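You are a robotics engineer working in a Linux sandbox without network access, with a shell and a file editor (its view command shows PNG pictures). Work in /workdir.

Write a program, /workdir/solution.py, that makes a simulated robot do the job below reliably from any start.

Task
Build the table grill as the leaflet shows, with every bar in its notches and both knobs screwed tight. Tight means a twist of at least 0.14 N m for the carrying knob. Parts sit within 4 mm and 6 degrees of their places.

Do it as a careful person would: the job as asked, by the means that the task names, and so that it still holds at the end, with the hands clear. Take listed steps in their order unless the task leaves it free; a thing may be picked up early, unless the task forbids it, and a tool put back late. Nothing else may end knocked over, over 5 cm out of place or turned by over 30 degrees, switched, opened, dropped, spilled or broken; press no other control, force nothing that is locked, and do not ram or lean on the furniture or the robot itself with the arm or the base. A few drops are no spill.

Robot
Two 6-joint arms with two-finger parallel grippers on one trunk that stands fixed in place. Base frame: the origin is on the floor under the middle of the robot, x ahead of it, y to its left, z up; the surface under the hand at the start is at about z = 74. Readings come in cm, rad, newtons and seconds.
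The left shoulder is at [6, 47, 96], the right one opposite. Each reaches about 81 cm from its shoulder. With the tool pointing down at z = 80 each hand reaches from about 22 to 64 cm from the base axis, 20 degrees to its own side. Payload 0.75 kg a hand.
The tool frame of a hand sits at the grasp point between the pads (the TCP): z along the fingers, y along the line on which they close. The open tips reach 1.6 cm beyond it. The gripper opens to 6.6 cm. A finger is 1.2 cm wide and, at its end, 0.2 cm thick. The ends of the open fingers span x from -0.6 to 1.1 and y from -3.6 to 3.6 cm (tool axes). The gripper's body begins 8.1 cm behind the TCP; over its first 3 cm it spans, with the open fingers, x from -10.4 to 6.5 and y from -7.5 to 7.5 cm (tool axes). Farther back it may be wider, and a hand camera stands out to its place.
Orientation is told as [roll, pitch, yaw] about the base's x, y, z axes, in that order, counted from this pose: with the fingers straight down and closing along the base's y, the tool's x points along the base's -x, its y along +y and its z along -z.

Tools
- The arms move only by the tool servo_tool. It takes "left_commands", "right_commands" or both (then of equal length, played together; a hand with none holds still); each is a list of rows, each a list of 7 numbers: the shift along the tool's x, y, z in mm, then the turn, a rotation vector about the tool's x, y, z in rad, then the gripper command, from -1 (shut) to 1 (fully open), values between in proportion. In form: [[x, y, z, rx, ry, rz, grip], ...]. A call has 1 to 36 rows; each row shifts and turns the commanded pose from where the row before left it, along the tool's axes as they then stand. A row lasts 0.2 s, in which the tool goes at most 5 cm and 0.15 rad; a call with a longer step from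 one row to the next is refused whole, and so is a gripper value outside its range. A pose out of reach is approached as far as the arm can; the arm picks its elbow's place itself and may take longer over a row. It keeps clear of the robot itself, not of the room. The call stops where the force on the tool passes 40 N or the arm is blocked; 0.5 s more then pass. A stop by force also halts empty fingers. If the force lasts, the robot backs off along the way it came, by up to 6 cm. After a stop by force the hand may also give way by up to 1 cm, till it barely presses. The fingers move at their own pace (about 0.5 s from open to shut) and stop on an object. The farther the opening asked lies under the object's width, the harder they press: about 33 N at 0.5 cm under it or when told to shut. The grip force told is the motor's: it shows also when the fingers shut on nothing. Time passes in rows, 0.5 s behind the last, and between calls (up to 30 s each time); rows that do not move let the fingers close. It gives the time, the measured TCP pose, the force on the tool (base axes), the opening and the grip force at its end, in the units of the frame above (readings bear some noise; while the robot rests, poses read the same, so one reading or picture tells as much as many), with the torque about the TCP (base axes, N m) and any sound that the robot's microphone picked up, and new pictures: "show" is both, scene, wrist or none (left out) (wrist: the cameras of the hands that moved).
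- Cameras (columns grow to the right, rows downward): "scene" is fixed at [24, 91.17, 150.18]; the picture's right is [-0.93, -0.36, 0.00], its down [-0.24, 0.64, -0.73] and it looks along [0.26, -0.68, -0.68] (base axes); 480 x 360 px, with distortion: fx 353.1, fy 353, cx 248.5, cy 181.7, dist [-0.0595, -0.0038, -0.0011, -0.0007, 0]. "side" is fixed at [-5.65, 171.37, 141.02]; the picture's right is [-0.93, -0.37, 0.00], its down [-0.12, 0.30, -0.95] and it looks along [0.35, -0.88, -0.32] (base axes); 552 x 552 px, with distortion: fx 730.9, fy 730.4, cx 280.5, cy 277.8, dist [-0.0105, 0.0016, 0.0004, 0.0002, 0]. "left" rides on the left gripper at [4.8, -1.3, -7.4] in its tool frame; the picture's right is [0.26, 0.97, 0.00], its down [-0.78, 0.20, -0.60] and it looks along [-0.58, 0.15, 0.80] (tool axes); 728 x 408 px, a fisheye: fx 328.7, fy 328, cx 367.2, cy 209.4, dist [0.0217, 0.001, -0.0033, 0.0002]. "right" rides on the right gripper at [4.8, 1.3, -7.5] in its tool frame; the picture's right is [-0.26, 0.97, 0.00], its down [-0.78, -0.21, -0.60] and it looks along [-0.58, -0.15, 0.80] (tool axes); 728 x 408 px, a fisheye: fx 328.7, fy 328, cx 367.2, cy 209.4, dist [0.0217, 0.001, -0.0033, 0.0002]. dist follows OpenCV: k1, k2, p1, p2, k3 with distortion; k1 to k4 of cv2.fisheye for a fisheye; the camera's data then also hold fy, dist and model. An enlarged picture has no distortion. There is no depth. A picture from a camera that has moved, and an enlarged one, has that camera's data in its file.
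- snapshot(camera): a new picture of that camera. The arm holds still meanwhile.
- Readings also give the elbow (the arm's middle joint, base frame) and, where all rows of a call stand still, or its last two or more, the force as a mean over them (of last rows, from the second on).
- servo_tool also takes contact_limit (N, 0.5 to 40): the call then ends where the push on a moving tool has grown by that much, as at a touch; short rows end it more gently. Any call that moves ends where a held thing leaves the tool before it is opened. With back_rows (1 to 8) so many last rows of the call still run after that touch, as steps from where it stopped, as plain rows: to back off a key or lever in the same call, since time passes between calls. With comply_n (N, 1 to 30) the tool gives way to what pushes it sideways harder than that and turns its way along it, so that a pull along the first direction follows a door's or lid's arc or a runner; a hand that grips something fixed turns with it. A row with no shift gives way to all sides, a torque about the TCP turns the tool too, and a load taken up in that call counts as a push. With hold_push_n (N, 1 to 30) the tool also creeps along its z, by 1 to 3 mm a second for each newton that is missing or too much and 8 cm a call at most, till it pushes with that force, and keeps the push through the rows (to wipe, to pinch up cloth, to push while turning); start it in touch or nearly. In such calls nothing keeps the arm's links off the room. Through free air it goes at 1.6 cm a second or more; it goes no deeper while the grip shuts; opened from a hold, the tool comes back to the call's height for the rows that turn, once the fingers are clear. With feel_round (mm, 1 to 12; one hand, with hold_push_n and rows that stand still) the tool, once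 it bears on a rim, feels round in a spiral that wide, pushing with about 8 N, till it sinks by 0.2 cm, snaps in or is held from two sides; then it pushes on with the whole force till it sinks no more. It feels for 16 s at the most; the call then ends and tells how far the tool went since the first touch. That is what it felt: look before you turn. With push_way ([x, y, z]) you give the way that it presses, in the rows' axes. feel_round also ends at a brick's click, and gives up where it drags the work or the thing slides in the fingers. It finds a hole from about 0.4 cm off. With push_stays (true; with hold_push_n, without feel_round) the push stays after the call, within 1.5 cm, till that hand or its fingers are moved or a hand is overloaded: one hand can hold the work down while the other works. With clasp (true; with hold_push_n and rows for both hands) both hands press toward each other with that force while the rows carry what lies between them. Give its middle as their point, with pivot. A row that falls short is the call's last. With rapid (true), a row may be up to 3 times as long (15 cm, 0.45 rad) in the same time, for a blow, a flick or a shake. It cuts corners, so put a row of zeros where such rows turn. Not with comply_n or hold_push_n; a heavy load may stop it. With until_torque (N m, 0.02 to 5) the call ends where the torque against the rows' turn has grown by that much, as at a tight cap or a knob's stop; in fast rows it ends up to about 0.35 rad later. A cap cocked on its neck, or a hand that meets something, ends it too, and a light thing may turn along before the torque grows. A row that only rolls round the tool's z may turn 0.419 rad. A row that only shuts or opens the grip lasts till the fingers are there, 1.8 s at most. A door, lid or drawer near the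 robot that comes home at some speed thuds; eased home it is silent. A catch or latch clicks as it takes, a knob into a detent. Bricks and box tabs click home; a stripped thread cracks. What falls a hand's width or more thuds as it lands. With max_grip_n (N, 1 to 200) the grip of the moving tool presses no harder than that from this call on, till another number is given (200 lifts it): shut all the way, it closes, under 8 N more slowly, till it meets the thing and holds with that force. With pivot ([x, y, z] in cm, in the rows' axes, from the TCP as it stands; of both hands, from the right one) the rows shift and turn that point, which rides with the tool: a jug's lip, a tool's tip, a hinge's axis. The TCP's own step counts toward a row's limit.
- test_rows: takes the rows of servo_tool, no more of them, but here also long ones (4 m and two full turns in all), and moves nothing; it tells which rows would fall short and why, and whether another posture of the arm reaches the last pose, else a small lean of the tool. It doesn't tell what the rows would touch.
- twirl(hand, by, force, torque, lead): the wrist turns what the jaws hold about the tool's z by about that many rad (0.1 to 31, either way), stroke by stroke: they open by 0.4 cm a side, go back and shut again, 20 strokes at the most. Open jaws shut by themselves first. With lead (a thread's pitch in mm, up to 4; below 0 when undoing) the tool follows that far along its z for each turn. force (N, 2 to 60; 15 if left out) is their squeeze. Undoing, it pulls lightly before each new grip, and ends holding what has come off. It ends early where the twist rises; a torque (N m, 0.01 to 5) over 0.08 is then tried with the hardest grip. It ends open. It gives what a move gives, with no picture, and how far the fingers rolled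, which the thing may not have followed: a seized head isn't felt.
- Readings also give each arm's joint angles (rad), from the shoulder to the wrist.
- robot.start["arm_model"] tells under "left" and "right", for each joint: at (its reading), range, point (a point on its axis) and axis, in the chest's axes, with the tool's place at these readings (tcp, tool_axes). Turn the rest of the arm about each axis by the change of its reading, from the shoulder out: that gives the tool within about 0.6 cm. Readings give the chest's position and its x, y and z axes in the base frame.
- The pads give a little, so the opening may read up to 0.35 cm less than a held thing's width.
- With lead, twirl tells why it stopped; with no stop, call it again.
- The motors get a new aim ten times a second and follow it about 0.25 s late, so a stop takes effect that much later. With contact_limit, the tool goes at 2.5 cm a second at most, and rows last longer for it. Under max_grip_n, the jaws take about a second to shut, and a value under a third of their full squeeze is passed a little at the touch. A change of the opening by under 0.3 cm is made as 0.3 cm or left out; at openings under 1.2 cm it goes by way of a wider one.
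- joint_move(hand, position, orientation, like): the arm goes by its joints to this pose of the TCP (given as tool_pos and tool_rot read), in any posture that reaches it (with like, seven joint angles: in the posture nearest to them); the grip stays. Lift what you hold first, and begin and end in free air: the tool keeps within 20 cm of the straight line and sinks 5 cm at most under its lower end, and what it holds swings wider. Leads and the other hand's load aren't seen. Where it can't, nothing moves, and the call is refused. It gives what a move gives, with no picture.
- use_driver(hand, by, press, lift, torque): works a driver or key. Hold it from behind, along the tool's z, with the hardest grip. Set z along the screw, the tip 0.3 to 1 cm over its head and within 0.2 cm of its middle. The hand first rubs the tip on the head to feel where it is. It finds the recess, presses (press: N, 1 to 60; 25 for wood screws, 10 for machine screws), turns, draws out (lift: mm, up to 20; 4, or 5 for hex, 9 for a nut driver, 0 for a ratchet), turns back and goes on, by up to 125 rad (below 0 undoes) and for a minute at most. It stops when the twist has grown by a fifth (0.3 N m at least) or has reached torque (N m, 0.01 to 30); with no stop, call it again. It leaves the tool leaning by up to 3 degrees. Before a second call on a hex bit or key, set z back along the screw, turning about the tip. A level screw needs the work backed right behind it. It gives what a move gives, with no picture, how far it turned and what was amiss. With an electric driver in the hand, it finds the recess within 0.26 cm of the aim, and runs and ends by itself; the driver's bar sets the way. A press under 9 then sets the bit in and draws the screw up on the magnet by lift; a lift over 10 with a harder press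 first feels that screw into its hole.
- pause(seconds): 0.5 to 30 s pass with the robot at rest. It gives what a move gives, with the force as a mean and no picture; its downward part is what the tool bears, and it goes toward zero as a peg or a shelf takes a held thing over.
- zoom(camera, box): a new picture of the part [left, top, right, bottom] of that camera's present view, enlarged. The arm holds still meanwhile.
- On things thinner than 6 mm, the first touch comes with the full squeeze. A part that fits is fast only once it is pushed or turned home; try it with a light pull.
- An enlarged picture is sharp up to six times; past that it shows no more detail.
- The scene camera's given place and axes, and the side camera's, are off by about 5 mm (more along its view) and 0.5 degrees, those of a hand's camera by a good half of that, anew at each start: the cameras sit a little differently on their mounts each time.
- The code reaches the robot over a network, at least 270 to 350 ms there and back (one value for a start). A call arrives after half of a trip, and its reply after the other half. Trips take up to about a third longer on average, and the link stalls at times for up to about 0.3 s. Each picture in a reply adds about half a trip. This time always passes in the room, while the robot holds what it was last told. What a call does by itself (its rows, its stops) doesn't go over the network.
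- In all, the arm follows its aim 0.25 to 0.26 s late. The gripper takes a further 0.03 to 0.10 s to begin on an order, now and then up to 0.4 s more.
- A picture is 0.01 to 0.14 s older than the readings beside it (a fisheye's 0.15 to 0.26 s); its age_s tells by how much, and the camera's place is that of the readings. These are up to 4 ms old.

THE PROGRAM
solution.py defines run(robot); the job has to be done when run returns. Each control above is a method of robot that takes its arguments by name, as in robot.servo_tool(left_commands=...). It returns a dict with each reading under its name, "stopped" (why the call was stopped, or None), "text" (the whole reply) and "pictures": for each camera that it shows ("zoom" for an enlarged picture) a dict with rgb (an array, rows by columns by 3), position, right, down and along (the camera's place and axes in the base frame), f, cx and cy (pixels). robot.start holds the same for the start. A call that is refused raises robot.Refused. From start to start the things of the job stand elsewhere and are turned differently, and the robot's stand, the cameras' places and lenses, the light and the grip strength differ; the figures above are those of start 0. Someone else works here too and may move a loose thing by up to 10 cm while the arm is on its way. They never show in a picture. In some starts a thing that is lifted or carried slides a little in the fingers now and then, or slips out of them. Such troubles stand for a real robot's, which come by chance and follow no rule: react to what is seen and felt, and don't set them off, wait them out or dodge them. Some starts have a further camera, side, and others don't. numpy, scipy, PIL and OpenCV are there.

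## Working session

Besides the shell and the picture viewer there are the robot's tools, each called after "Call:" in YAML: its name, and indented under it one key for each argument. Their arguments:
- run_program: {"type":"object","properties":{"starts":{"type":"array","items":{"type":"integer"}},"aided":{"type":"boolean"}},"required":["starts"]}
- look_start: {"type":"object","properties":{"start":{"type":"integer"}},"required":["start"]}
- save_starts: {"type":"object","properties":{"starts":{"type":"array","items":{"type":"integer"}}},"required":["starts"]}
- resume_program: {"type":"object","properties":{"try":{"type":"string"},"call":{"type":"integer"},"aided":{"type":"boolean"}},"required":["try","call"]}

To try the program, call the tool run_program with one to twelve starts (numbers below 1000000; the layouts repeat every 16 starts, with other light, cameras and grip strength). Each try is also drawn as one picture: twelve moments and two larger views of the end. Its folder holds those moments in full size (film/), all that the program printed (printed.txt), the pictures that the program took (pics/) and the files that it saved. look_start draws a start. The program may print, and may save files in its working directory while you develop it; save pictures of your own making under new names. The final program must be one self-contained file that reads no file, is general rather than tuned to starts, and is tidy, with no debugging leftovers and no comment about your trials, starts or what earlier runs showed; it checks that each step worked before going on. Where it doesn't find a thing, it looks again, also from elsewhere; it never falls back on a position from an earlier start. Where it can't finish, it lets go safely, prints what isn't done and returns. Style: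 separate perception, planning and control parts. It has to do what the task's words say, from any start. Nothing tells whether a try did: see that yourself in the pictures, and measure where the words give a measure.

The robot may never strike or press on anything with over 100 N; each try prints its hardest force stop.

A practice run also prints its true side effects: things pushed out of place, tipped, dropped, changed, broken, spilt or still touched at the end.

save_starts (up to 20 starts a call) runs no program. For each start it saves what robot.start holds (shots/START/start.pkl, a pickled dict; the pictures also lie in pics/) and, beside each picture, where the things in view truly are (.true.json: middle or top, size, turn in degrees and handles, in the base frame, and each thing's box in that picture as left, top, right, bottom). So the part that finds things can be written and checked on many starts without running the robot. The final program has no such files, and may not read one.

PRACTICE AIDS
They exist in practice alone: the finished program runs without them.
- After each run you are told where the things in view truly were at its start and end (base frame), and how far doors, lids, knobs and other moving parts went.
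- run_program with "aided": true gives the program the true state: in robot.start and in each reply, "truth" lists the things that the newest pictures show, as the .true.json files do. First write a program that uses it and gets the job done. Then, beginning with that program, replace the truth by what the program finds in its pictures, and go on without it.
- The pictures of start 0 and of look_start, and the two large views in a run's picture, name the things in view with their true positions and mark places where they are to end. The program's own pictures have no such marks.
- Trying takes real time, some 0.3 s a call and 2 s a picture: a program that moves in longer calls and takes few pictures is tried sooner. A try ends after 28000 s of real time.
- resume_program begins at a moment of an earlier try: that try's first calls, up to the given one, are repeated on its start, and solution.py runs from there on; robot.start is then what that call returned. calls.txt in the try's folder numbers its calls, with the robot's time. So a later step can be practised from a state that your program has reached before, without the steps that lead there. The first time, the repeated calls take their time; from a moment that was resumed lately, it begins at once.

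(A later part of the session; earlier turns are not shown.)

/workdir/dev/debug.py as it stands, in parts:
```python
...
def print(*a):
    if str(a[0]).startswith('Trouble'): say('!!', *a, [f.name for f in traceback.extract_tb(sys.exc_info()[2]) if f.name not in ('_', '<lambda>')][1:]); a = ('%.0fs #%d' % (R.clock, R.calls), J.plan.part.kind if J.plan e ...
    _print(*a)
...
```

Call:
run_program:
  starts: [76,77,78,79,80,81,82,83]
  aided: true

```text
start 76: the program ran to its end; ended at 2318 s after 1185 calls; force stops 0; side effects: none; picture: runs/026_start76/film.png
truly, at the start (base frame, cm): grill firebox middle [54.2, -1.3, 78.1], turned -94.0 degrees; fire brick middle [47.5, 49.0, 75.3], turned 144.0 degrees; fire brick middle [35.2, 27.3, 75.3], turned -109.0 degrees; fire brick middle [38.7, 18.8, 75.3], turned -91.0 degrees; end frame middle [50.0, -18.5, 80.4], turned 0.0 degrees; notched bearer middle [50.0, -27.1, 76.2], turned 0.0 degrees; end frame middle [50.0, -22.8, 80.4], turned 0.0 degrees; notched bearer middle [50.0, -31.1, 76.2], turned 0.0 degrees; grill bar middle [70.2, 44.8, 75.0], turned -54.0 degrees; grill bar middle [54.5, 37.2, 75.0], turned -96.0 degrees; grill bar middle [54.2, 32.2, 75.0], turned -84.0 degrees; grill bar middle [52.9, 27.4, 75.0], turned -91.0 degrees; grill bar middle [53.6, 23.3, 75.0], turned -86.0 degrees; grill bar middle [56.2, 17.7, 75.0], turned -84.0 degrees; grease cup middle [31.7, 2.3, 75.6], turned 92.0 degrees; grease gutter middle [46.9, -48.9, 74.8], turned -39.0 degrees
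truly, at the end (base frame, cm): grill firebox middle [36.6, -1.7, 78.1], turned -86.0 degrees; fire brick middle [37.3, 5.6, 77.7], turned -86.0 degrees; fire brick middle [37.9, -1.6, 77.7], turned 94.0 degrees; fire brick middle [38.3, -8.7, 77.7], turned -86.0 degrees; end frame middle [37.1, 10.4, 81.8], turned 4.0 degrees; notched bearer middle [42.7, -1.3, 83.3], turned -86.0 degrees; end frame middle [38.6, -13.6, 81.8], turned 4.0 degrees; notched bearer middle [33.1, -1.9, 83.3], turned 94.0 degrees; grill bar middle [38.2, -7.0, 84.3], turned -86.0 degrees; grill bar middle [37.7, 0.2, 84.3], turned -86.0 degrees; grill bar middle [37.6, 3.8, 84.3], turned -86.0 degrees; grill bar middle [38.5, -10.6, 84.3], turned -86.0 degrees; grill bar middle [37.2, 7.4, 84.3], turned -86.0 degrees; grill bar middle [38.0, -3.4, 84.3], turned -86.0 degrees; grease cup middle [28.8, -2.2, 78.0], turned 29.0 degrees; grease gutter middle [29.3, -2.2, 82.0], turned 94.0 degrees
529s #230 brick Trouble: the arm was stopped: stopped in row 11 (left hand): the held thing left the tool; the commanded pose is now the measured one.
The grill is built.
2318s #1185 end
real 2798 s, 423 MB

start 77: the program ran to its end; ended at 2155 s after 1119 calls; force stops 0; side effects: none; picture: runs/026_start77/film.png
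truly, at the start (base frame, cm): grill firebox middle [54.2, -6.2, 78.1], turned -85.0 degrees; fire brick middle [67.6, 43.0, 75.3], turned -116.0 degrees; fire brick middle [39.6, 25.3, 75.3], turned -65.0 degrees; fire brick middle [39.6, 13.9, 75.3], turned -103.0 degrees; end frame middle [51.9, -25.5, 80.4], turned 25.0 degrees; notched bearer middle [55.6, -33.3, 76.2], turned 25.0 degrees; end frame middle [53.8, -29.4, 80.4], turned 25.0 degrees; notched bearer middle [57.3, -36.9, 76.2], turned 25.0 degrees; grill bar middle [47.8, 37.2, 75.0], turned 105.0 degrees; grill bar middle [67.0, 33.4, 75.0], turned -106.0 degrees; grill bar middle [55.5, 27.6, 75.0], turned -90.0 degrees; grill bar middle [57.5, 22.5, 75.0], turned -84.0 degrees; grill bar middle [55.7, 18.2, 75.0], turned -89.0 degrees; grill bar middle [57.7, 11.5, 75.0], turned -91.0 degrees; grease cup middle [35.0, 3.6, 75.6], turned 42.0 degrees; grease gutter middle [59.3, -48.5, 74.8], turned -178.0 degrees
truly, at the end (base frame, cm): grill firebox middle [37.6, -6.0, 78.1], turned -92.0 degrees; fire brick middle [38.8, -6.1, 77.7], turned -92.0 degrees; fire brick middle [38.5, -13.2, 77.7], turned 88.0 degrees; fire brick middle [39.2, 1.1, 77.7], turned 88.0 degrees; end frame middle [38.3, -18.1, 81.8], turned -3.0 degrees; notched bearer middle [34.1, -5.8, 83.3], turned 87.0 degrees; end frame middle [39.4, 5.9, 81.8], turned -3.0 degrees; notched bearer middle [43.7, -6.3, 83.3], turned -93.0 degrees; grill bar middle [39.1, -0.7, 84.4], turned -93.0 degrees; grill bar middle [38.5, -11.5, 84.4], turned 87.0 degrees; grill bar middle [39.2, 2.9, 84.3], turned -93.0 degrees; grill bar middle [38.5, -15.1, 84.4], turned -93.0 degrees; grill bar middle [39.0, -4.3, 84.4], turned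 -93.0 degrees; grill bar middle [38.9, -7.9, 84.4], turned -93.0 degrees; grease cup middle [29.7, -5.6, 78.0], turned -159.0 degrees; grease gutter middle [30.4, -5.6, 82.0], turned -92.0 degrees
The grill is built.
2155s #1119 end
real 2627 s, 478 MB

start 78: the program ran to its end; ended at 2158 s after 1114 calls; force stops 0; side effects: none; picture: runs/026_start78/film.png
truly, at the start (base frame, cm): grill firebox middle [55.5, 3.1, 78.1], turned -90.0 degrees; fire brick middle [38.6, 53.9, 75.3], turned 95.0 degrees; fire brick middle [38.1, 35.5, 75.3], turned 5.0 degrees; fire brick middle [34.4, 22.2, 75.3], turned -85.0 degrees; end frame middle [47.7, -13.5, 80.4], turned 4.0 degrees; notched bearer middle [48.3, -22.1, 76.2], turned 4.0 degrees; end frame middle [48.0, -17.8, 80.4], turned 4.0 degrees; notched bearer middle [48.5, -26.1, 76.2], turned 4.0 degrees; grill bar middle [54.3, 51.5, 75.0], turned 136.0 degrees; grill bar middle [58.3, 41.1, 75.0], turned 92.0 degrees; grill bar middle [56.0, 36.6, 75.0], turned -90.0 degrees; grill bar middle [56.8, 32.4, 75.0], turned -93.0 degrees; grill bar middle [54.9, 27.9, 75.0], turned -89.0 degrees; grill bar middle [52.3, 21.8, 75.0], turned -84.0 degrees; grease cup middle [32.8, -15.3, 75.6], turned -159.0 degrees; grease gutter middle [63.2, -43.2, 74.8], turned -74.0 degrees
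truly, at the end (base frame, cm): grill firebox middle [36.8, 1.4, 78.1], turned -82.0 degrees; fire brick middle [38.1, 1.6, 77.7], turned -82.0 degrees; fire brick middle [39.1, -5.6, 77.7], turned -82.0 degrees; fire brick middle [37.0, 8.6, 77.7], turned 98.0 degrees; end frame middle [39.7, -10.4, 81.8], turned 8.0 degrees; notched bearer middle [42.7, 2.2, 83.3], turned 98.0 degrees; end frame middle [36.2, 13.5, 81.8], turned 8.0 degrees; notched bearer middle [33.2, 0.9, 83.3], turned -82.0 degrees; grill bar middle [39.4, -7.3, 84.3], turned 98.0 degrees; grill bar middle [37.8, 3.3, 84.3], turned 98.0 degrees; grill bar middle [37.3, 6.9, 84.3], turned -82.0 degrees; grill bar middle [36.8, 10.5, 84.3], turned -82.0 degrees; grill bar middle [38.4, -0.2, 84.3], turned -82.0 degrees; grill bar middle [38.9, -3.8, 84.3], turned -82.0 degrees; grease cup middle [29.0, 0.3, 78.0], turned -22.0 degrees; grease gutter middle [29.6, 0.4, 82.0], turned 98.0 degrees
959s #458 bar Trouble: the bar is not where it was.
The grill is built.
2158s #1114 end
real 2628 s, 440 MB

start 79: the program ran to its end; ended at 2168 s after 1109 calls; force stops 0; side effects: none; picture: runs/026_start79/film.png
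truly, at the start (base frame, cm): grill firebox middle [44.6, 1.4, 78.1], turned 2.0 degrees; fire brick middle [27.4, 45.5, 75.3], turned 175.0 degrees; fire brick middle [51.1, 54.4, 75.3], turned 89.0 degrees; fire brick middle [29.0, 18.3, 75.3], turned -79.0 degrees; end frame middle [43.0, -21.9, 80.4], turned 12.0 degrees; notched bearer middle [44.7, -30.4, 76.2], turned 12.0 degrees; end frame middle [43.9, -26.1, 80.4], turned 12.0 degrees; notched bearer middle [45.5, -34.3, 76.2], turned 12.0 degrees; grill bar middle [31.3, 30.7, 75.0], turned -137.0 degrees; grill bar middle [51.4, 44.5, 75.0], turned -62.0 degrees; grill bar middle [46.3, 35.1, 75.0], turned -81.0 degrees; grill bar middle [52.4, 27.2, 75.0], turned -88.0 degrees; grill bar middle [48.4, 22.6, 75.0], turned -90.0 degrees; grill bar middle [59.5, 15.5, 75.0], turned -89.0 degrees; grease cup middle [27.9, 2.3, 75.6], turned -61.0 degrees; grease gutter middle [58.9, -45.7, 74.8], turned 170.0 degrees
truly, at the end (base frame, cm): grill firebox middle [34.5, -9.2, 78.1], turned 3.0 degrees; fire brick middle [41.6, -7.5, 77.7], turned -177.0 degrees; fire brick middle [27.3, -8.3, 77.7], turned 3.0 degrees; fire brick middle [34.5, -7.9, 77.7], turned 3.0 degrees; end frame middle [46.4, -7.3, 81.8], turned -87.0 degrees; notched bearer middle [34.2, -3.2, 83.3], turned -177.0 degrees; end frame middle [22.4, -8.5, 81.8], turned 93.0 degrees; notched bearer middle [34.6, -12.7, 83.3], turned 3.0 degrees; grill bar middle [39.8, -7.8, 84.4], turned 3.0 degrees; grill bar middle [29.0, -8.4, 84.4], turned -177.0 degrees; grill bar middle [36.2, -8.0, 84.4], turned 3.0 degrees; grill bar middle [25.4, -8.4, 84.3], turned -177.0 degrees; grill bar middle [32.6, -8.2, 84.4], turned -177.0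 degrees; grill bar middle [43.4, -7.6, 84.3], turned -177.0 degrees; grease cup middle [34.8, -16.9, 78.0], turned -161.0 degrees; grease gutter middle [34.9, -16.4, 82.0], turned -177.0 degrees
179s #68 knob Trouble: the arm was stopped: stopped in row 1 (right hand): the held thing left the tool; the commanded pose is now the measured one.
The grill is built.
2168s #1109 end
real 2628 s, 469 MB

start 80: the program ran to its end; ended at 1008 s after 460 calls; force stops 2, the hardest at 51 N; side effects: par end0 is still touched; par end1 is still touched; picture: runs/026_start80/film.png
truly, at the start (base frame, cm): grill firebox middle [53.2, 4.9, 78.1], turned -91.0 degrees; fire brick middle [60.3, 56.4, 75.3], turned 64.0 degrees; fire brick middle [34.2, 30.7, 75.3], turned -71.0 degrees; fire brick middle [40.4, 22.0, 75.3], turned -91.0 degrees; end frame middle [54.5, -12.5, 80.4], turned -6.0 degrees; notched bearer middle [53.6, -21.0, 76.2], turned -6.0 degrees; end frame middle [54.0, -16.7, 80.4], turned -6.0 degrees; notched bearer middle [53.2, -25.0, 76.2], turned -6.0 degrees; grill bar middle [41.7, 43.7, 75.0], turned 69.0 degrees; grill bar middle [70.9, 48.5, 75.0], turned 93.0 degrees; grill bar middle [58.5, 38.0, 75.0], turned -93.0 degrees; grill bar middle [60.4, 33.0, 75.0], turned -99.0 degrees; grill bar middle [61.7, 26.9, 75.0], turned -90.0 degrees; grill bar middle [39.7, 54.4, 75.0], turned 82.0 degrees; grease cup middle [37.7, 1.6, 75.6], turned 165.0 degrees; grease gutter middle [55.5, -43.3, 74.8], turned -158.0 degrees
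truly, at the end (base frame, cm): grill firebox middle [37.3, 1.8, 78.1], turned -75.0 degrees; fire brick middle [38.6, 2.1, 77.7], turned 105.0 degrees; fire brick middle [40.4, -4.8, 77.7], turned 105.0 degrees; fire brick middle [36.7, 9.0, 77.7], turned 105.0 degrees; end frame middle [54.1, -10.2, 90.6], turned -1.0 degrees; notched bearer middle [53.6, -21.0, 76.2], turned -6.0 degrees; end frame middle [41.6, -9.4, 81.8], turned 15.0 degrees; notched bearer middle [53.2, -25.0, 76.2], turned -6.0 degrees; grill bar middle [41.7, 43.7, 75.0], turned 69.0 degrees; grill bar middle [70.9, 48.5, 75.0], turned 93.0 degrees; grill bar middle [58.5, 38.0, 75.0], turned -93.0 degrees; grill bar middle [60.4, 33.0, 75.0], turned -99.0 degrees; grill bar middle [61.7, 26.9, 75.0], turned -90.0 degrees; grill bar middle [39.7, 54.4, 75.0], turned 82.0 degrees; grease cup middle [29.8, -0.3, 78.0], turned -58.0 degrees; grease gutter middle [30.3, -0.1, 82.0], turned -75.0 degrees
458s #199 cup Trouble: the arm was stopped: stopped in row 6 (left hand): the held thing left the tool; the commanded pose is now the measured one.
885s #408 frame Trouble: something is in the way of the right hand.
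977s #446 frame Trouble: something is in the way of the right hand.
985s #449 frame Trouble: the arm was stopped: it did not follow.
990s #452 frame Trouble: the arm was stopped: stopped in row 6 (right hand): the arm was blocked; the commanded pose is now the measured one.
1000s #456 frame Trouble: the arm was stopped: stopped in row 18 (right hand): the force on the tool passed its limit at 40 N (the readings are from after the stop); the commanded pose is now the measured one.
1008s #460 frame Trouble: the arm was stopped: stopped in row 7 (right hand): the force on the tool passed its limit at 51 N (the readings are from after the stop); the commanded pose is now the measured one.
Not done: 1 x frame not in place, 2 x bearer not in place, 6 x bar not in place, 1 x back plate not in place, 2 x knob not in place.
1008s #460 end
real 1186 s, 370 MB

start 81: the program ran to its end; ended at 2216 s after 1099 calls; force stops 0; side effects: none; picture: runs/026_start81/film.png
truly, at the start (base frame, cm): grill firebox middle [44.6, -5.6, 78.1], turned -92.0 degrees; fire brick middle [26.4, 32.5, 75.3], turned 172.0 degrees; fire brick middle [28.2, 20.4, 75.3], turned -88.0 degrees; fire brick middle [26.5, -0.9, 75.3], turned -57.0 degrees; end frame middle [41.0, -23.2, 80.4], turned 2.0 degrees; notched bearer middle [41.4, -31.8, 76.2], turned 2.0 degrees; end frame middle [41.2, -27.5, 80.4], turned 2.0 degrees; notched bearer middle [41.5, -35.8, 76.2], turned 2.0 degrees; grill bar middle [48.6, 41.3, 75.0], turned -141.0 degrees; grill bar middle [44.1, 31.3, 75.0], turned -93.0 degrees; grill bar middle [41.8, 26.8, 75.0], turned 91.0 degrees; grill bar middle [45.5, 22.9, 75.0], turned -90.0 degrees; grill bar middle [47.0, 18.5, 75.0],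 turned -98.0 degrees; grill bar middle [41.1, 13.4, 75.0], turned -84.0 degrees; grease cup middle [22.1, -26.9, 75.6], turned 152.0 degrees; grease gutter middle [49.7, -45.9, 74.8], turned -176.0 degrees
truly, at the end (base frame, cm): grill firebox middle [33.7, -6.5, 78.1], turned -178.0 degrees; fire brick middle [26.5, -8.0, 77.7], turned 2.0 degrees; fire brick middle [33.8, -7.8, 77.7], turned 2.0 degrees; fire brick middle [40.9, -7.5, 77.7], turned 2.0 degrees; end frame middle [21.7, -8.2, 81.8], turned 91.0 degrees; notched bearer middle [33.8, -12.6, 83.3], turned 2.0 degrees; end frame middle [45.8, -7.5, 81.8], turned -89.0 degrees; notched bearer middle [33.6, -3.0, 83.3], turned -178.0 degrees; grill bar middle [42.7, -7.6, 84.3], turned -179.0 degrees; grill bar middle [35.5, -7.9, 84.3], turned 1.0 degrees; grill bar middle [39.1, -7.6, 84.3], turned -179.0 degrees; grill bar middle [24.7, -8.2, 84.3], turned -179.0 degrees; grill bar middle [28.3, -8.0, 84.3], turned -179.0 degrees; grill bar middle [31.9, -8.0, 84.3], turned -179.0 degrees; grease cup middle [33.5, 1.4, 78.0], turned 33.0 degrees; grease gutter middle [33.4, 0.7, 82.0], turned 2.0 degrees
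The grill is built.
2216s #1099 end
real 2729 s, 425 MB

start 82: the program ran to its end; ended at 2166 s after 1076 calls; force stops 0; side effects: none; picture: runs/026_start82/film.png
truly, at the start (base frame, cm): grill firebox middle [49.3, -6.4, 78.1], turned -93.0 degrees; fire brick middle [35.2, 30.8, 75.3], turned -88.0 degrees; fire brick middle [35.4, 23.4, 75.3], turned -92.0 degrees; fire brick middle [31.6, 11.8, 75.3], turned -98.0 degrees; end frame middle [46.0, -23.6, 80.4], turned -1.0 degrees; notched bearer middle [45.9, -32.2, 76.2], turned -1.0 degrees; end frame middle [46.0, -27.9, 80.4], turned -1.0 degrees; notched bearer middle [45.9, -36.2, 76.2], turned -1.0 degrees; grill bar middle [43.7, 43.5, 75.0], turned 56.0 degrees; grill bar middle [51.0, 30.1, 75.0], turned -91.0 degrees; grill bar middle [61.2, 41.8, 75.0], turned -10.0 degrees; grill bar middle [53.8, 23.8, 75.0], turned -96.0 degrees; grill bar middle [52.8, 18.4, 75.0], turned -81.0 degrees; grill bar middle [54.7, 11.9, 75.0], turned -103.0 degrees; grease cup middle [25.9, -1.9, 75.6], turned -75.0 degrees; grease gutter middle [37.6, -52.0, 74.8], turned -143.0 degrees
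truly, at the end (base frame, cm): grill firebox middle [32.9, 4.1, 78.1], turned -78.0 degrees; fire brick middle [35.7, -2.7, 77.7], turned 102.0 degrees; fire brick middle [32.8, 11.4, 77.7], turned -78.0 degrees; fire brick middle [34.2, 4.4, 77.7], turned 102.0 degrees; end frame middle [36.5, -7.5, 81.8], turned 11.0 degrees; notched bearer middle [38.8, 5.2, 83.3], turned -79.0 degrees; end frame middle [31.8, 16.1, 81.8], turned 11.0 degrees; notched bearer middle [29.5, 3.4, 83.3], turned -79.0 degrees; grill bar middle [34.5, 2.5, 84.3], turned -79.0 degrees; grill bar middle [33.8, 6.1, 84.3], turned 101.0 degrees; grill bar middle [33.1, 9.6, 84.3], turned -79.0 degrees; grill bar middle [32.4, 13.1, 84.3], turned -79.0 degrees; grill bar middle [35.3, -1.0, 84.3], turned -79.0 degrees; grill bar middle [35.9, -4.5, 84.3], turned -79.0 degrees; grease cup middle [25.3, 2.6, 78.0], turned 154.0 degrees; grease gutter middle [25.9, 2.7, 82.0], turned 102.0 degrees
1096s #516 bar Trouble: the arm was stopped: stopped in row 5 (left hand): the held thing left the tool; the commanded pose is now the measured one.
The grill is built.
2166s #1076 end
real 2603 s, 514 MB

start 83: the program ran to its end; ended at 1948 s after 1033 calls; force stops 0; side effects: none; picture: runs/026_start83/film.png
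truly, at the start (base frame, cm): grill firebox middle [40.6, -1.7, 78.1], turned -89.0 degrees; fire brick middle [28.8, 47.0, 75.3], turned -161.0 degrees; fire brick middle [25.5, 33.0, 75.3], turned 91.0 degrees; fire brick middle [26.9, 16.7, 75.3], turned -99.0 degrees; end frame middle [40.0, -18.5, 80.4], turned 0.0 degrees; notched bearer middle [40.0, -27.1, 76.2], turned 0.0 degrees; end frame middle [40.0, -22.8, 80.4], turned 0.0 degrees; notched bearer middle [40.0, -31.1, 76.2], turned 0.0 degrees; grill bar middle [53.0, 37.9, 75.0], turned -90.0 degrees; grill bar middle [57.7, 45.5, 75.0], turned 92.0 degrees; grill bar middle [48.1, 32.6, 75.0], turned -80.0 degrees; grill bar middle [45.3, 27.1, 75.0], turned -89.0 degrees; grill bar middle [55.6, -7.5, 75.0], turned -175.0 degrees; grill bar middle [47.5, 18.3, 75.0], turned 110.0 degrees; grease cup middle [23.3, -12.7, 75.6], turned 45.0 degrees; grease gutter middle [59.2, -45.5, 74.8], turned 76.0 degrees
truly, at the end (base frame, cm): grill firebox middle [37.0, -0.2, 78.1], turned -81.0 degrees; fire brick middle [37.2, 7.1, 77.7], turned 99.0 degrees; fire brick middle [38.2, 0.0, 77.7], turned -81.0 degrees; fire brick middle [39.4, -7.0, 77.7], turned 99.0 degrees; end frame middle [36.4, 11.9, 81.8], turned 8.0 degrees; notched bearer middle [43.0, 0.7, 83.3], turned -81.0 degrees; end frame middle [40.1, -11.9, 81.8], turned 9.0 degrees; notched bearer middle [33.5, -0.7, 83.3], turned 99.0 degrees; grill bar middle [38.0, 1.8, 84.3], turned -81.0 degrees; grill bar middle [37.0, 8.9, 84.3], turned 99.0 degrees; grill bar middle [39.1, -5.3, 84.3], turned -81.0 degrees; grill bar middle [38.5, -1.8, 84.3], turned 99.0 degrees; grill bar middle [39.7, -8.9, 84.3], turned 99.0 degrees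; grill bar middle [37.5, 5.3, 84.3], turned -81.0 degrees; grease cup middle [29.3, -1.3, 78.0], turned -151.0 degrees; grease gutter middle [29.9, -1.2, 82.0], turned 99.0 degrees
The grill is built.
1948s #1033 end
real 2376 s, 475 MB
```

```bash
cd /workdir/runs/026_start80; grep -n "==\|!!" log.txt | cut -c1-220; echo; sed -n '/== frame/,$p' log.txt | cut -c1-230 | tail -50
```

```text
2: 106s #49 == cup left from [37.26  1.43] to spot [46. 32.] tilt 10 tip [ 0.  -0.   1.7] lean 0
9: 179s #68 == drag [53.96  4.73] -91 -> [38.  2.] -75
19: 233s #93 == brick left from [33.89 30.52] to seat [7.2 0. ] tilt 30 tip [3.  0.  1.3] lean 0
30: 306s #125 == brick left from [60.38 56.24] to seat [0. 0.] tilt 10 tip [0.  0.  1.3] lean 0
41: 377s #158 == brick left from [39.83 21.75] to seat [-7.2  0. ] tilt 0 tip [0.  0.  1.3] lean 0
52: 433s #188 == cup left from [46.05 31.98] to seat [ 0.  -9.1] tilt 0 tip [0.  0.  1.7] lean 0
58: 458s #199 !! Trouble: the arm was stopped: stopped in row 6 (left hand): the held thing left the tool; the commanded pose is now the measured one. ['assemble', 'carry_out', 'take', 'slide', 'follow']
59: 458s #199 == recover
65: 566s #249 == cup left from [46.06 31.93] to seat [ 0.  -9.1] tilt 0 tip [0.  0.  1.7] lean 0
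76: 633s #278 == gutter right from [ 55.08 -43.35] to seat [ 0.  -8.5] tilt 10 tip [ 0.  -0.   0.7] lean 0
87: 702s #311 == frame right from [ 53.63 -16.85] to seat [12.05  0.  ] tilt 10 tip [-2.1  0.   6. ] lean 0
98: 758s #343 == frame right from [ 54.08 -12.58] to seat [-12.05   0.  ] tilt 30 tip [-3.6  0.   5.7] lean 0
117: 885s #408 !! Trouble: something is in the way of the right hand. ['assemble', 'carry_out', 'deliver', 'seat', 'aim']
118: 885s #408 == recover
122: 977s #446 !! Trouble: something is in the way of the right hand. ['deliver', 'seat', 'aim']
123: 977s #446 == recover
124: 985s #449 !! Trouble: the arm was stopped: it did not follow. ['recover', 'put_down', 'go', 'follow']
126: 990s #452 !! Trouble: the arm was stopped: stopped in row 6 (right hand): the arm was blocked; the commanded pose is now the measured one. ['put_down', 'go', 'follow']
128:1000s #456 !! Trouble: the arm was stopped: stopped in row 18 (right hand): the force on the tool passed its limit at 40 N (the readings are from after the stop); the commanded pose is now the measured one. ['put_dow
130:1008s #460 !! Trouble: the arm was stopped: stopped in row 7 (right hand): the force on the tool passed its limit at 51 N (the readings are from after the stop); the commanded pose is now the measured one. ['put_down

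 702s #311 == frame right from [ 53.63 -16.85] to seat [12.05  0.  ] tilt 10 tip [-2.1  0.   6. ] lean 0
 710s #314   locate 94 frame 0.83/204 [-0.5 -1.0 0.2 | -0.4 -0.0 -0.1]
 717s #318   aim [-0.8  0.4 -0.8] in 1
 722s #320   lower [-1.3  0.3 -0.4] [-0.8  0.7  0.1]
 723s #321   closed [0.39]
 733s #326   gauge 95 96 anch 0.70/697 0.81/327 0.80/234[-0.1 -0.5 0.5 | 0.1 0.7 -0.2] 0.82/112[-0.3 0.3 0.0 | 0.1 -0.1 0.0] seat [0.9 -0.6 48.5 | -0.0 0.3 -0.2]
 740s #331   gauge 97 98 anch 0.71/619 0.81/409 0.79/230[0.4 -0.3 0.3 | -0.1 0.2 -0.2] 0.82/112[-0.4 0.0 -0.2 | 0.2 -0.1 -0.0] seat [-0.0 -0.4 33.5 | 0.3 -0.2 -0.1]
 744s #333   aim [ 0.1 -0.4  0. ] in 1
 753s #337   lower [0.7 0.3 0.4] [-0.5  0.7  0.2] [-0.3  0.4  0.2] [-0.1  0.5  2. ]
 753s #339   gauge 99 100 anch 0.68/447 0.72/500 0.75/159[0.2 0.0 0.2 | -0.0 0.1 -0.3] 0.77/87[-0.4 -0.4 -0.2 | 0.0 -0.1 -0.1] seat [0.2 0.7 -0.1 | -0.3 0.2 -0.2]
 758s #343   gauge 101 102 anch 0.71/618 0.73/499 0.78/184[0.0 -0.5 -0.1 | 0.3 0.1 -0.0] 0.70/134[-0.2 -0.1 -0.1 | -0.1 0.0 0.0] seat [-0.1 0.1 -0.2 | -0.2 0.3 -0.2]
 758s #343 == frame right from [ 54.08 -12.58] to seat [-12.05   0.  ] tilt 30 tip [-3.6  0.   5.7] lean 0
 769s #346   locate 103 frame 0.88/140 [-0.2 -0.2 -0.0 | -0.2 0.0 -0.0]
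 777s #350   aim [ 0.2  0.4 -0. ] in 1
 782s #352   lower [0.5 0.4 0.5] [0.2 0.7 1.6]
 783s #353   closed [0.39]
 803s #359   gauge 104 105 anch 0.67/700 0.76/419 0.87/214[-0.2 -0.1 -1.4 | 0.9 3.8 -0.3] 0.75/82[-0.2 0.1 -0.3 | -0.5 -0.1 -0.1] seat [0.1 -1.1 40.1 | -0.4 3.5 -0.1]
 812s #364   gauge 106 107 anch 0.71/686 0.69/408 0.87/214[-0.2 0.0 -2.0 | 0.3 2.5 -0.4] 0.80/88[-0.2 -0.1 -0.4 | -0.1 -0.1 0.1] seat [0.1 -0.6 30.4 | -0.4 2.1 0.1]
 820s #368   aim [0.2 0.3 1.7] in 2
 828s #372   lower [0.6 0.1 1.3] [ 2.1 -0.2  1.9] [ 2.3 -0.5  2.7] [1.1 0.2 5. ]
 828s #374   gauge 108 109 anch 0.76/559 0.75/506 0.86/158[-0.2 0.4 -2.0 | 0.2 2.5 -0.3] 0.73/63[-0.2 -0.2 -0.2 | 0.0 -0.1 0.1] seat [0.9 0.2 1.5 | 0.0 2.0 -0.1]
 836s #379   gauge 110 111 anch 0.70/700 0.73/410 0.84/214[-0.8 0.1 -3.1 | 0.4 4.6 -0.4] 0.82/94[-0.1 -0.1 -0.1 | -0.1 -0.0 0.1] seat [-0.0 -0.7 32.4 | 0.1 4.5 -0.3]
 841s #381   aim [-0.1 -0.   1.3] in 1
 850s #385   lower [ 0.1 -0.3 -0.2] [ 1.9 -0.1  0.1] [1.9 0.1 2. ] [1.2 0.5 5.3]
 850s #387   gauge 112 113 anch 0.75/597 0.73/513 0.86/160[-0.3 0.3 -2.1 | 0.2 2.3 -0.4] 0.79/66[0.0 -0.1 0.0 | 0.1 0.0 0.1] seat [1.4 0.7 1.6 | -0.1 2.0 0.1]
 857s #392   gauge 114 115 anch 0.68/700 0.74/402 0.87/215[-0.5 0.1 -1.2 | 0.7 3.0 -0.3] 0.79/102[-0.2 -0.0 -0.3 | -0.3 -0.0 0.1] seat [-0.3 -0.2 34.1 | 0.3 2.5 -0.3]
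 862s #394   aim [ 0.1 -0.1  0.7] in 1
 868s #397   lower [-0.2  0.5  1. ] [0.4 0.5 2.1] [1.  2.7 8. ]
 868s #399   gauge 116 117 anch 0.72/700 0.74/476 0.85/167[-0.5 -0.2 -3.2 | 0.1 3.9 -0.7] 0.87/109[0.1 -0.3 -0.5 | -1.0 -0.2 -0.1] seat [2.7 1.4 10.9 | -1.1 3.5 -0.0]
 876s #404   gauge 118 119 anch 0.69/700 0.71/412 0.84/215[-1.5 -0.1 -3.2 | 0.3 5.2 -0.5] 0.80/110[-0.0 0.0 -0.1 | -0.2 -0.0 0.2] seat [-0.2 -0.4 31.4 | 0.7 4.8 0.2]
 885s #408 !! Trouble: something is in the way of the right hand. ['assemble', 'carry_out', 'deliver', 'seat', 'aim']
 885s #408 == recover
 935s #431   recovered firebox:1 brick:3 cup:1 gutter:1 frame:2 bearer:2 bar:6 back plate:1 knob:2 rack:1 leaflet:1
 960s #437   gauge 129 130 anch 0.68/700 0.66/381 0.87/247[-3.3 -0.3 -8.8 | 0.7 12.1 -0.1] 0.69/123[-0.0 0.3 -0.3 | -0.3 -0.1 -0.3] seat [-9.2 7.8 41.2 | 0.7 11.2 0.8]
 968s #442   gauge 131 132 anch 0.65/700 0.67/389 0.84/251[-0.9 -0.2 -3.1 | 0.6 4.4 -0.0] 0.70/127[0.1 0.2 -0.1 | -0.3 -0.0 -0.3] seat [-9.9 11.0 42.6 | 0.0 10.6 1.4]
 977s #446 !! Trouble: something is in the way of the right hand. ['deliver', 'seat', 'aim']
 977s #446 == recover
 985s #449 !! Trouble: the arm was stopped: it did not follow. ['recover', 'put_down', 'go', 'follow']
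 990s #452 REPLY servo_tool stopped in row 6 (right hand): the arm was blocked; the commanded pose is now the measured one None
 990s #452 !! Trouble: the arm was stopped: stopped in row 6 (right hand): the arm was blocked; the commanded pose is now the measured one. ['put_down', 'go', 'follow']
1000s #456 REPLY servo_tool stopped in row 18 (right hand): the force on the tool passed its limit at 40 N (the readings are from after the stop); the commanded pose is now the measured one None
1000s #456 !! Trouble: the arm was stopped: stopped in row 18 (right hand): the force on the tool passed its limit at 40 N (the readings are from after the stop); the commanded pose is now the measured one. ['put_down', 'go', 'fol
1008s #460 REPLY servo_tool stopped in row 7 (right hand): the force on the tool passed its limit at 51 N (the readings are from after the stop); the commanded pose is now the measured one None
1008s #460 !! Trouble: the arm was stopped: stopped in row 7 (right hand): the force on the tool passed its limit at 51 N (the readings are from after the stop); the commanded pose is now the measured one. ['put_down', 'go', 'foll
1008s #460 end
```

View /workdir/runs/026_start80/film.png

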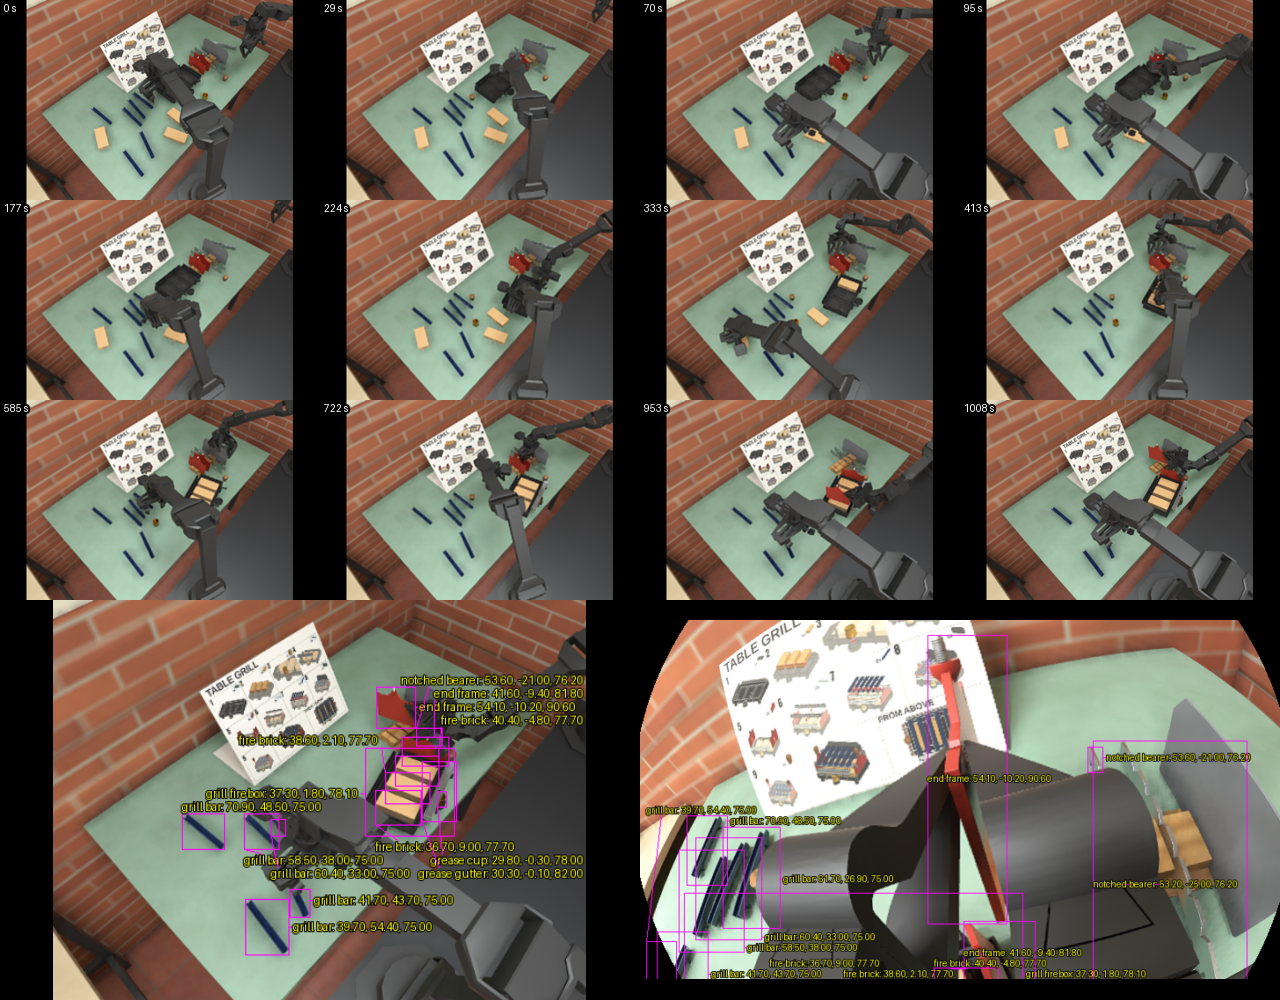

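```bash
cd /workdir/dev; export OMP_NUM_THREADS=1; cat > c1.py <<'E'
import re,glob,collections,numpy as np
S=collections.defaultdict(list)
for f in sorted(glob.glob('/workdir/runs/0[12][0-9]_*/log.txt')):
    run=f.split('/')[-2]
    if run<'019': continue
    cur=None
    for l in open(f):
        m=re.search(r'== (\w+(?: plate)?) (left|right) from .* to seat .* tilt (\d+) tip \[ *(\S+)',l)
        if m: cur=[]; S[(m[1],abs(round(float(m[4]),1)))].append((run[1:3]+'_'+run[9:],int(m[3]),cur)); continue
        if '==' in l: cur=None
        if ' gauge ' in l and cur is not None:
            p=re.findall(r'\d\[\S+ \S+ \S+ \| \S+ (\S+) \S+\]',l); cur.append(round(sum(map(float,p)),1))
for k in sorted(S):
    if k[0] in('cup','knob'): continue
    v=[x for x in S[k] if len(x[2])>=2]; a=np.array([abs(x[2][1]) for x in v]); b=np.array([abs(x[2][0]) for x in v])
    if len(v): print(k,len(v),'first %.1f/%.1f'%(np.median(b),b.max()),'second %.1f/%.1f'%(np.median(a),a.max()),[x for x in v if abs(x[2][1])>.8 or len(x[2])>4])
E
python3 c1.py; cat src/50_paths.py; sed -n 60,135p src/20_models.py
```

```text
('back plate', 0.0) 21 first 0.2/0.6 second 0.1/0.3 [('25_66', 30, [0.4, -0.3, 0.3, 0.0, 1.4, 0.2, -0.1, -0.4, 0.2, 0.1, 0.1, -0.7, 0.3, 0.0, 0.0]), ('26_82', 30, [0.2, 0.1, 2.3, 0.0, 0.0, 0.1])]
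('back plate', 3.0) 8 first 0.2/3.5 second 0.2/0.4 [('24_64', 30, [-3.5, -0.1, 7.4, 0.1, 0.8, 0.1, 0.2, -0.1])]
('bar', 0.0) 101 first 0.2/1.0 second 0.1/0.4 []
('bar', 2.0) 101 first 0.1/5.1 second 0.0/4.3 [('21_37', 10, [0.0, -0.1, 6.5, 0.4, 0.2, -0.2]), ('22_58', 30, [-0.1, 0.0, 0.0, 0.1, -0.1, 0.2]), ('25_70', 10, [0.5, 4.3, 0.1, 0.5])]
('bar', 3.5) 2 first 0.1/0.1 second 0.1/0.1 []
('bar', 6.3) 1 first 0.5/0.5 second 0.0/0.0 []
('bearer', 0.0) 53 first 0.1/0.4 second 0.0/0.5 [('22_52', 0, [0.4, 0.5, 0.8, 0.2, 0.7, -0.1]), ('24_52', 0, [-0.3, 0.0, 2.2, -0.1, 0.1, -0.1]), ('26_76', 10, [0.0, 0.1, -0.8, -0.2, 0.7, -0.1, 0.0, -0.1]), ('26_77', 0, [0.3, -0.1, 1.8, 0.1, -0.1, 0.0]), ('26_83', 0, [0.1, 0.0, -2.1, -0.4, 0.4, 0.0])]
('bearer', 3.6) 15 first 0.1/4.9 second 0.0/0.3 []
('brick', 0.0) 72 first 0.2/1.3 second 0.1/1.3 [('24_51', 20, [0.1, 1.3, -0.1, 0.0]), ('25_73', 10, [-0.8, 0.4, 2.8, 0.4, 0.0, 0.0])]
('brick', 1.5) 41 first 0.3/4.1 second 0.1/0.5 []
('brick', 3.0) 13 first 0.2/0.8 second 0.1/0.4 [('26_83', 10, [-0.1, 0.2, -0.1, 0.1, -0.2, 0.2, -1.0, 0.0, -0.1, 0.2, -0.1, 0.0])]
('frame', 0.0) 2 first 1.2/1.6 second 0.1/0.3 [('21_33', 0, [1.6, -0.3, -5.6, -0.6, 0.2, 0.0])]
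('frame', 1.8) 10 first 0.2/3.3 second 0.1/0.2 [('21_37', 10, [0.1, 0.2, -4.2, 0.2, -0.3, 0.2, -0.1, 0.0, 0.6, 0.0]), ('21_44', 10, [0.0, 0.2, 1.4, -1.7, -1.4, 0.2, -6.2, -13.1])]
('frame', 2.1) 52 first 0.2/4.5 second 0.1/2.8 [('22_52', 40, [0.0, 0.0, 0.0, 0.1, 0.8, 0.1, 0.4, -0.2]), ('24_64', 40, [-1.3, 2.8, 0.5, -0.8])]
('frame', 3.6) 11 first 0.5/3.7 second 0.1/2.4 [('26_80', 30, [3.7, 2.4, 2.4, 4.6, 2.3, 3.0, 3.7, 5.2])]
('frame', 5.8) 1 first 0.3/0.3 second 0.6/0.6 []
('gutter', 0.0) 26 first 0.2/0.6 second 0.0/0.3 []
('gutter', 2.0) 13 first 0.3/2.0 second 0.0/1.7 [('26_77', 0, [-0.4, -1.7, 0.0, 0.1])]


# ======================================================================================
# Planning: clearance, ways through free air, and viewpoints
# ======================================================================================

@dataclass
class Rig:
    """An arm as an obstacle: its opening, and points of what it holds in the tool's frame."""
    side: str
    gap: float = WIDE_OPEN
    load: np.ndarray = field(default_factory=lambda: np.zeros((0, 3)))

    def balls(self, q):
        held = apply(tool_pose(self.side, q), self.load)
        return np.r_[arm_balls(self.side, q, self.gap), np.c_[held, np.zeros(len(held))]]


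def ball_gaps(balls, others):
    """How far each of the balls lies from the nearest of the others."""
    return (cdist(balls[:, :3], others[:, :3]) - others[:, 3]).min(1) - balls[:, 3]


class Obstacles:
    """The table, the robot's stand, some things, and balls that stand for the other arm."""

    def __init__(self, things, balls=()):
        self.bodies = [(thing.shape, inv(thing.T), thing.middle) for thing in things] + [(STAND, UPRIGHT, STAND.centre)]
        self.balls = np.reshape(balls, (-1, 4))

    def clearance(self, balls, enough=3.0):
        """The least distance of a set of balls from anything, as far as it is under enough; or of each of many sets."""
        X, radii = balls[..., :3].reshape(-1, 3), balls[..., 3].ravel()
        gaps = np.minimum(enough, X[:, 2] - radii - TABLE)
        low, high = X.min(0) - radii.max() - enough, X.max(0) + radii.max() + enough
        for body, back, centre in self.bodies:
            if (centre + body.radius > low).all() and (centre - body.radius < high).all():
                local = X @ back[:3, :3].T + back[:3, 3]
                near = np.flatnonzero(np.maximum(body.low - local, local - body.high).max(1) - radii < gaps)
                if len(near):
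                    gaps[near] = np.minimum(gaps[near], body.distance(local[near]) - radii[near])
        if len(self.balls):
            gaps = np.minimum(gaps, ball_gaps(balls.reshape(-1, 4), self.balls) - 1.0)
        return gaps.reshape(balls.shape[:-1]).min(-1)


def straight(side, A, B, step=1.0):
    """The postures along the straight way of the tool from A to B."""
    turn = rotvec(A[:3, :3].T @ B[:3, :3])
    n = 1 + int(max(np.linalg.norm(B[:3, 3] - A[:3, 3]), 20 * np.linalg.norm(turn)) / step)
    return [joints_for(side, pose(A[:3, :3] @ rot(t * turn), A[:3, 3] + t * (B[:3, 3] - A[:3, 3])))
            for t in np.linspace(0, 1, n + 1)]


def sweep(a, b):
    """About how far the hand goes between two postures."""
    return float(np.linalg.norm((b - a) * [55, 55, 45, 20, 22, 12]))


def way_length(way):
    return sum(sweep(a, b) for a, b in zip(way, way[1:]))


def route(rig, start, goal, obstacles, margin=2.0):
    """A list of postures from start to goal that keeps clear of the obstacles, or None."""
    @lru_cache(None)
    def room(*q):
        return obstacles.clearance(rig.balls(np.array(q)), margin + 0.2)

    def free(a, b, widening=0.15):
        """A way may begin and end nearer to things than the margin, if it soon gets clear of them."""
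        length = sweep(a, b)
        return all(room(*(a + t * (b - a))) >= min(margin, room(*a) - 0.15 + widening * t * length,
                                                   room(*b) - 0.15 + widening * (1 - t) * length)
                   for t in sorted(np.linspace(0, 1, 3 + int(length / 2))[1:-1], key=lambda t: abs(t - 0.5)))

    def raised(q):
        """The posture itself, and the ones above it that a free way leads to."""
        T, ways = tool_pose(rig.side, q), [[q]]
        inward = unit((SHOULDERS[rig.side] - T[:3, 3]) * [1, 1, 0])
        for height in (4, 9, 15, 22):
            for back in (0, 3, 7):
                above = joints_for(rig.side, shifted(T, height * UP + back * inward))
                if joint_room(above) > 0 and room(*above) > min(margin, room(*q)) - 0.15 and free(ways[-1][-1], above, 0):
                    ways.append(ways[-1] + [above])
                    break
        return ways

    if free(start, goal):
        return [start, goal]
    pairs = sorted(itertools.product(raised(start), raised(goal)), key=lambda pair: len(pair[0]) + len(pair[1]))
    for up, down in pairs[1:]:
        if free(up[-1], down[-1]):
            return up + down[::-1]
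    rng, detours = np.random.default_rng(0), []
    for spread in np.linspace(0.2, 0.8, 600):
        up, down = pairs[rng.integers(len(pairs))]
        via = (up[-1] + down[-1]) / 2 + spread * rng.normal([0, -0.5, 0, 0, 0, 0], [1, 1, 1, 1, 1, 2])
        if joint_room(via) > 0.05:
            detours.append((up, via, down))
    for up, via, down in sorted(detours, key=lambda detour: way_length([*detour[0], detour[1], *detour[2][::-1]])):
        if room(*via) > margin and free(up[-1], via) and free(via, down[-1]):
            return up + [via] + down[::-1]
    return None


def filled(way):
    """A way of postures with more of them in between."""
    return [a + t * (b - a) for a, b in zip(way, way[1:]) for t in np.linspace(0, 1, 12)]


def aimed(side, mount, eye, target, rolls=24):
    """The postures in which the camera is at the eye and sees the target between the open fingers."""
    ray = mount[:3, :3] @ unit([0.03 if side == "right" else -0.03, 0.1, 1.0])
    sight = unit(np.subtract(target, eye))
    R = rot(unit(np.cross(ray, sight)) * math.acos(np.clip(ray @ sight, -1, 1)))
    turns = [rot(sight * roll) @ R for roll in np.arange(rolls) * 2 * np.pi / rolls]
    postures = [joints_for(side, pose(R, eye - R @ mount[:3, 3])) for R in turns]
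    return [q for q in postures if joint_room(q) > 0.08]


def bearing(azimuth, elevation):
    return np.array([math.cos(azimuth) * math.cos(elevation), math.sin(azimuth) * math.cos(elevation), math.sin(elevation)])
    leg = [(0, 0), (0.7, 0), (0.7, 1.05), (0, 0.35)]
    return ([prism(p, -7.5, 7.5, 0) for p in (slope, mirrored(slope), lip, mirrored(lip))]
            + [prism(p, s * 5.2, s * 5.67, 0) for p in (leg, mirrored(leg)) for s in (-1, 1)])


def back_plate_solids():
    half = [(9.7, 0), (10, 0.3), (10, 8.84), (8.34, 10.5)]
    return plate([half + mirrored(half)[::-1]], 0.26)


def knob_solids():
    return [cone(1.1, 1.1, 0, 1.33), cone(1.1, 1.5, 1.33, 1.8), cone(1.5, 1.5, 1.8, 3.2), cone(1.5, 1.1, 3.2, 3.6)]


def rack_solids():
    """The wooden rack; its plates stand across it, along x."""
    walls = [2.1, 0.3, -0.3, -4.0, -4.6, -8.35, -8.85, -12.35, -12.85, -16.4, -16.8, -18.75]
    return [box(-4.5, 4.5, -19.4, 2.1, 0, 0.5)] + [box(-2.8, 2.8, a, b, 0.5, 2.37) for a, b in zip(walls[::2], walls[1::2])]


def leaflet_solids():
    """The leaflet on its stand; it faces -y."""
    return [prism([(-0.4, 0), (15.4, 26.2), (18, 0)], -21, 21, 0)]


MODELS = {"firebox": firebox_solids, "brick": brick_solids, "cup": cup_solids, "gutter": gutter_solids,
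          "frame": frame_solids, "bearer": bearer_solids, "bar": bar_solids, "back plate": back_plate_solids,
          "knob": knob_solids, "rack": rack_solids, "leaflet": leaflet_solids}


@lru_cache(None)
def shape_of(kind):
    return Shape(MODELS[kind](), {"firebox": 0.6, "leaflet": 1.0}.get(kind, 0.3))


@lru_cache(None)
def frame_top():
    return Shape(frame_solids(), 0.15, lambda X: X[:, 2] > 7.6)


# The foot of a frame's stud, and how high above it a knob rests before it is turned.
STUD, THREAD = np.array([0.0, 0.0, 9.6]), 0.62
PLATES, ROUND, LONG = ("frame", "bearer", "back plate"), ("cup", "knob"), ("brick", "gutter", "bearer", "bar")
RACK_SLOTS = [(kind, upright(0, y, z=1.0)) for kind, y in (
    ("frame", 0), ("frame", -4.3), ("bearer", -8.6), ("bearer", -12.6), ("back plate", -16.6))]

# How a part may lie when it has fallen, on the table or on the rack.
FALLEN = {kind: [pose(about(0, angle), (0, 0, height)) for angle, height in ways] for kind, ways in {
    "brick": [(np.pi / 2, 2.6)], "cup": [(np.pi / 2, 1.6)], "gutter": [(np.pi / 2, 1.1), (np.pi, 1.7)],
    "frame": [(1.52, 0.2)], "bearer": [(np.pi / 2, 0.2), (np.pi / 2, 2.57)], "bar": [(1.4, 0.69), (np.pi, 1.9)],
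    "back plate": [(np.pi / 2, 0.13)], "knob": [(np.pi / 2, 1.5)]}.items()}

# The leaflet's steps in their order: the kind of part and its seats in the firebox's frame.
STEPS = [
    ("brick", [upright(x, 0, np.pi / 2, 2.4) for x in (-7.2, 0, 7.2)]),
    ("cup", [upright(0, -9.1, 0, 2.4)]),
    ("gutter", [upright(0, -8.5, 0, 7.2)]),
    ("frame", [upright(x, 0, np.pi / 2, 2.4) for x in (-12.05, 12.05)]),
    ("bearer", [upright(0, y, 0, 8.1) for y in (4.8, -4.8)]),
    ("bar", [upright(x, 0, np.pi / 2, 9.4) for x in (-9, -5.4, -1.8, 1.8, 5.4, 9)]),
    ("back plate", [upright(0, 8.14, 0, 2.4)]),
    ("knob", [upright(x, 0, 0, 12.0) for x in (-12.05, 12.05)]),
]


@dataclass(eq=False)
class Thing:
    """Something on the table; the firebox or the rack may be its carrier, and it may be in a seat."""
    kind: str
    T: np.ndarray
    carrier: "Thing" = None
    seat: np.ndarray = None
    tight: bool = False

    @property
    def shape(self):
```

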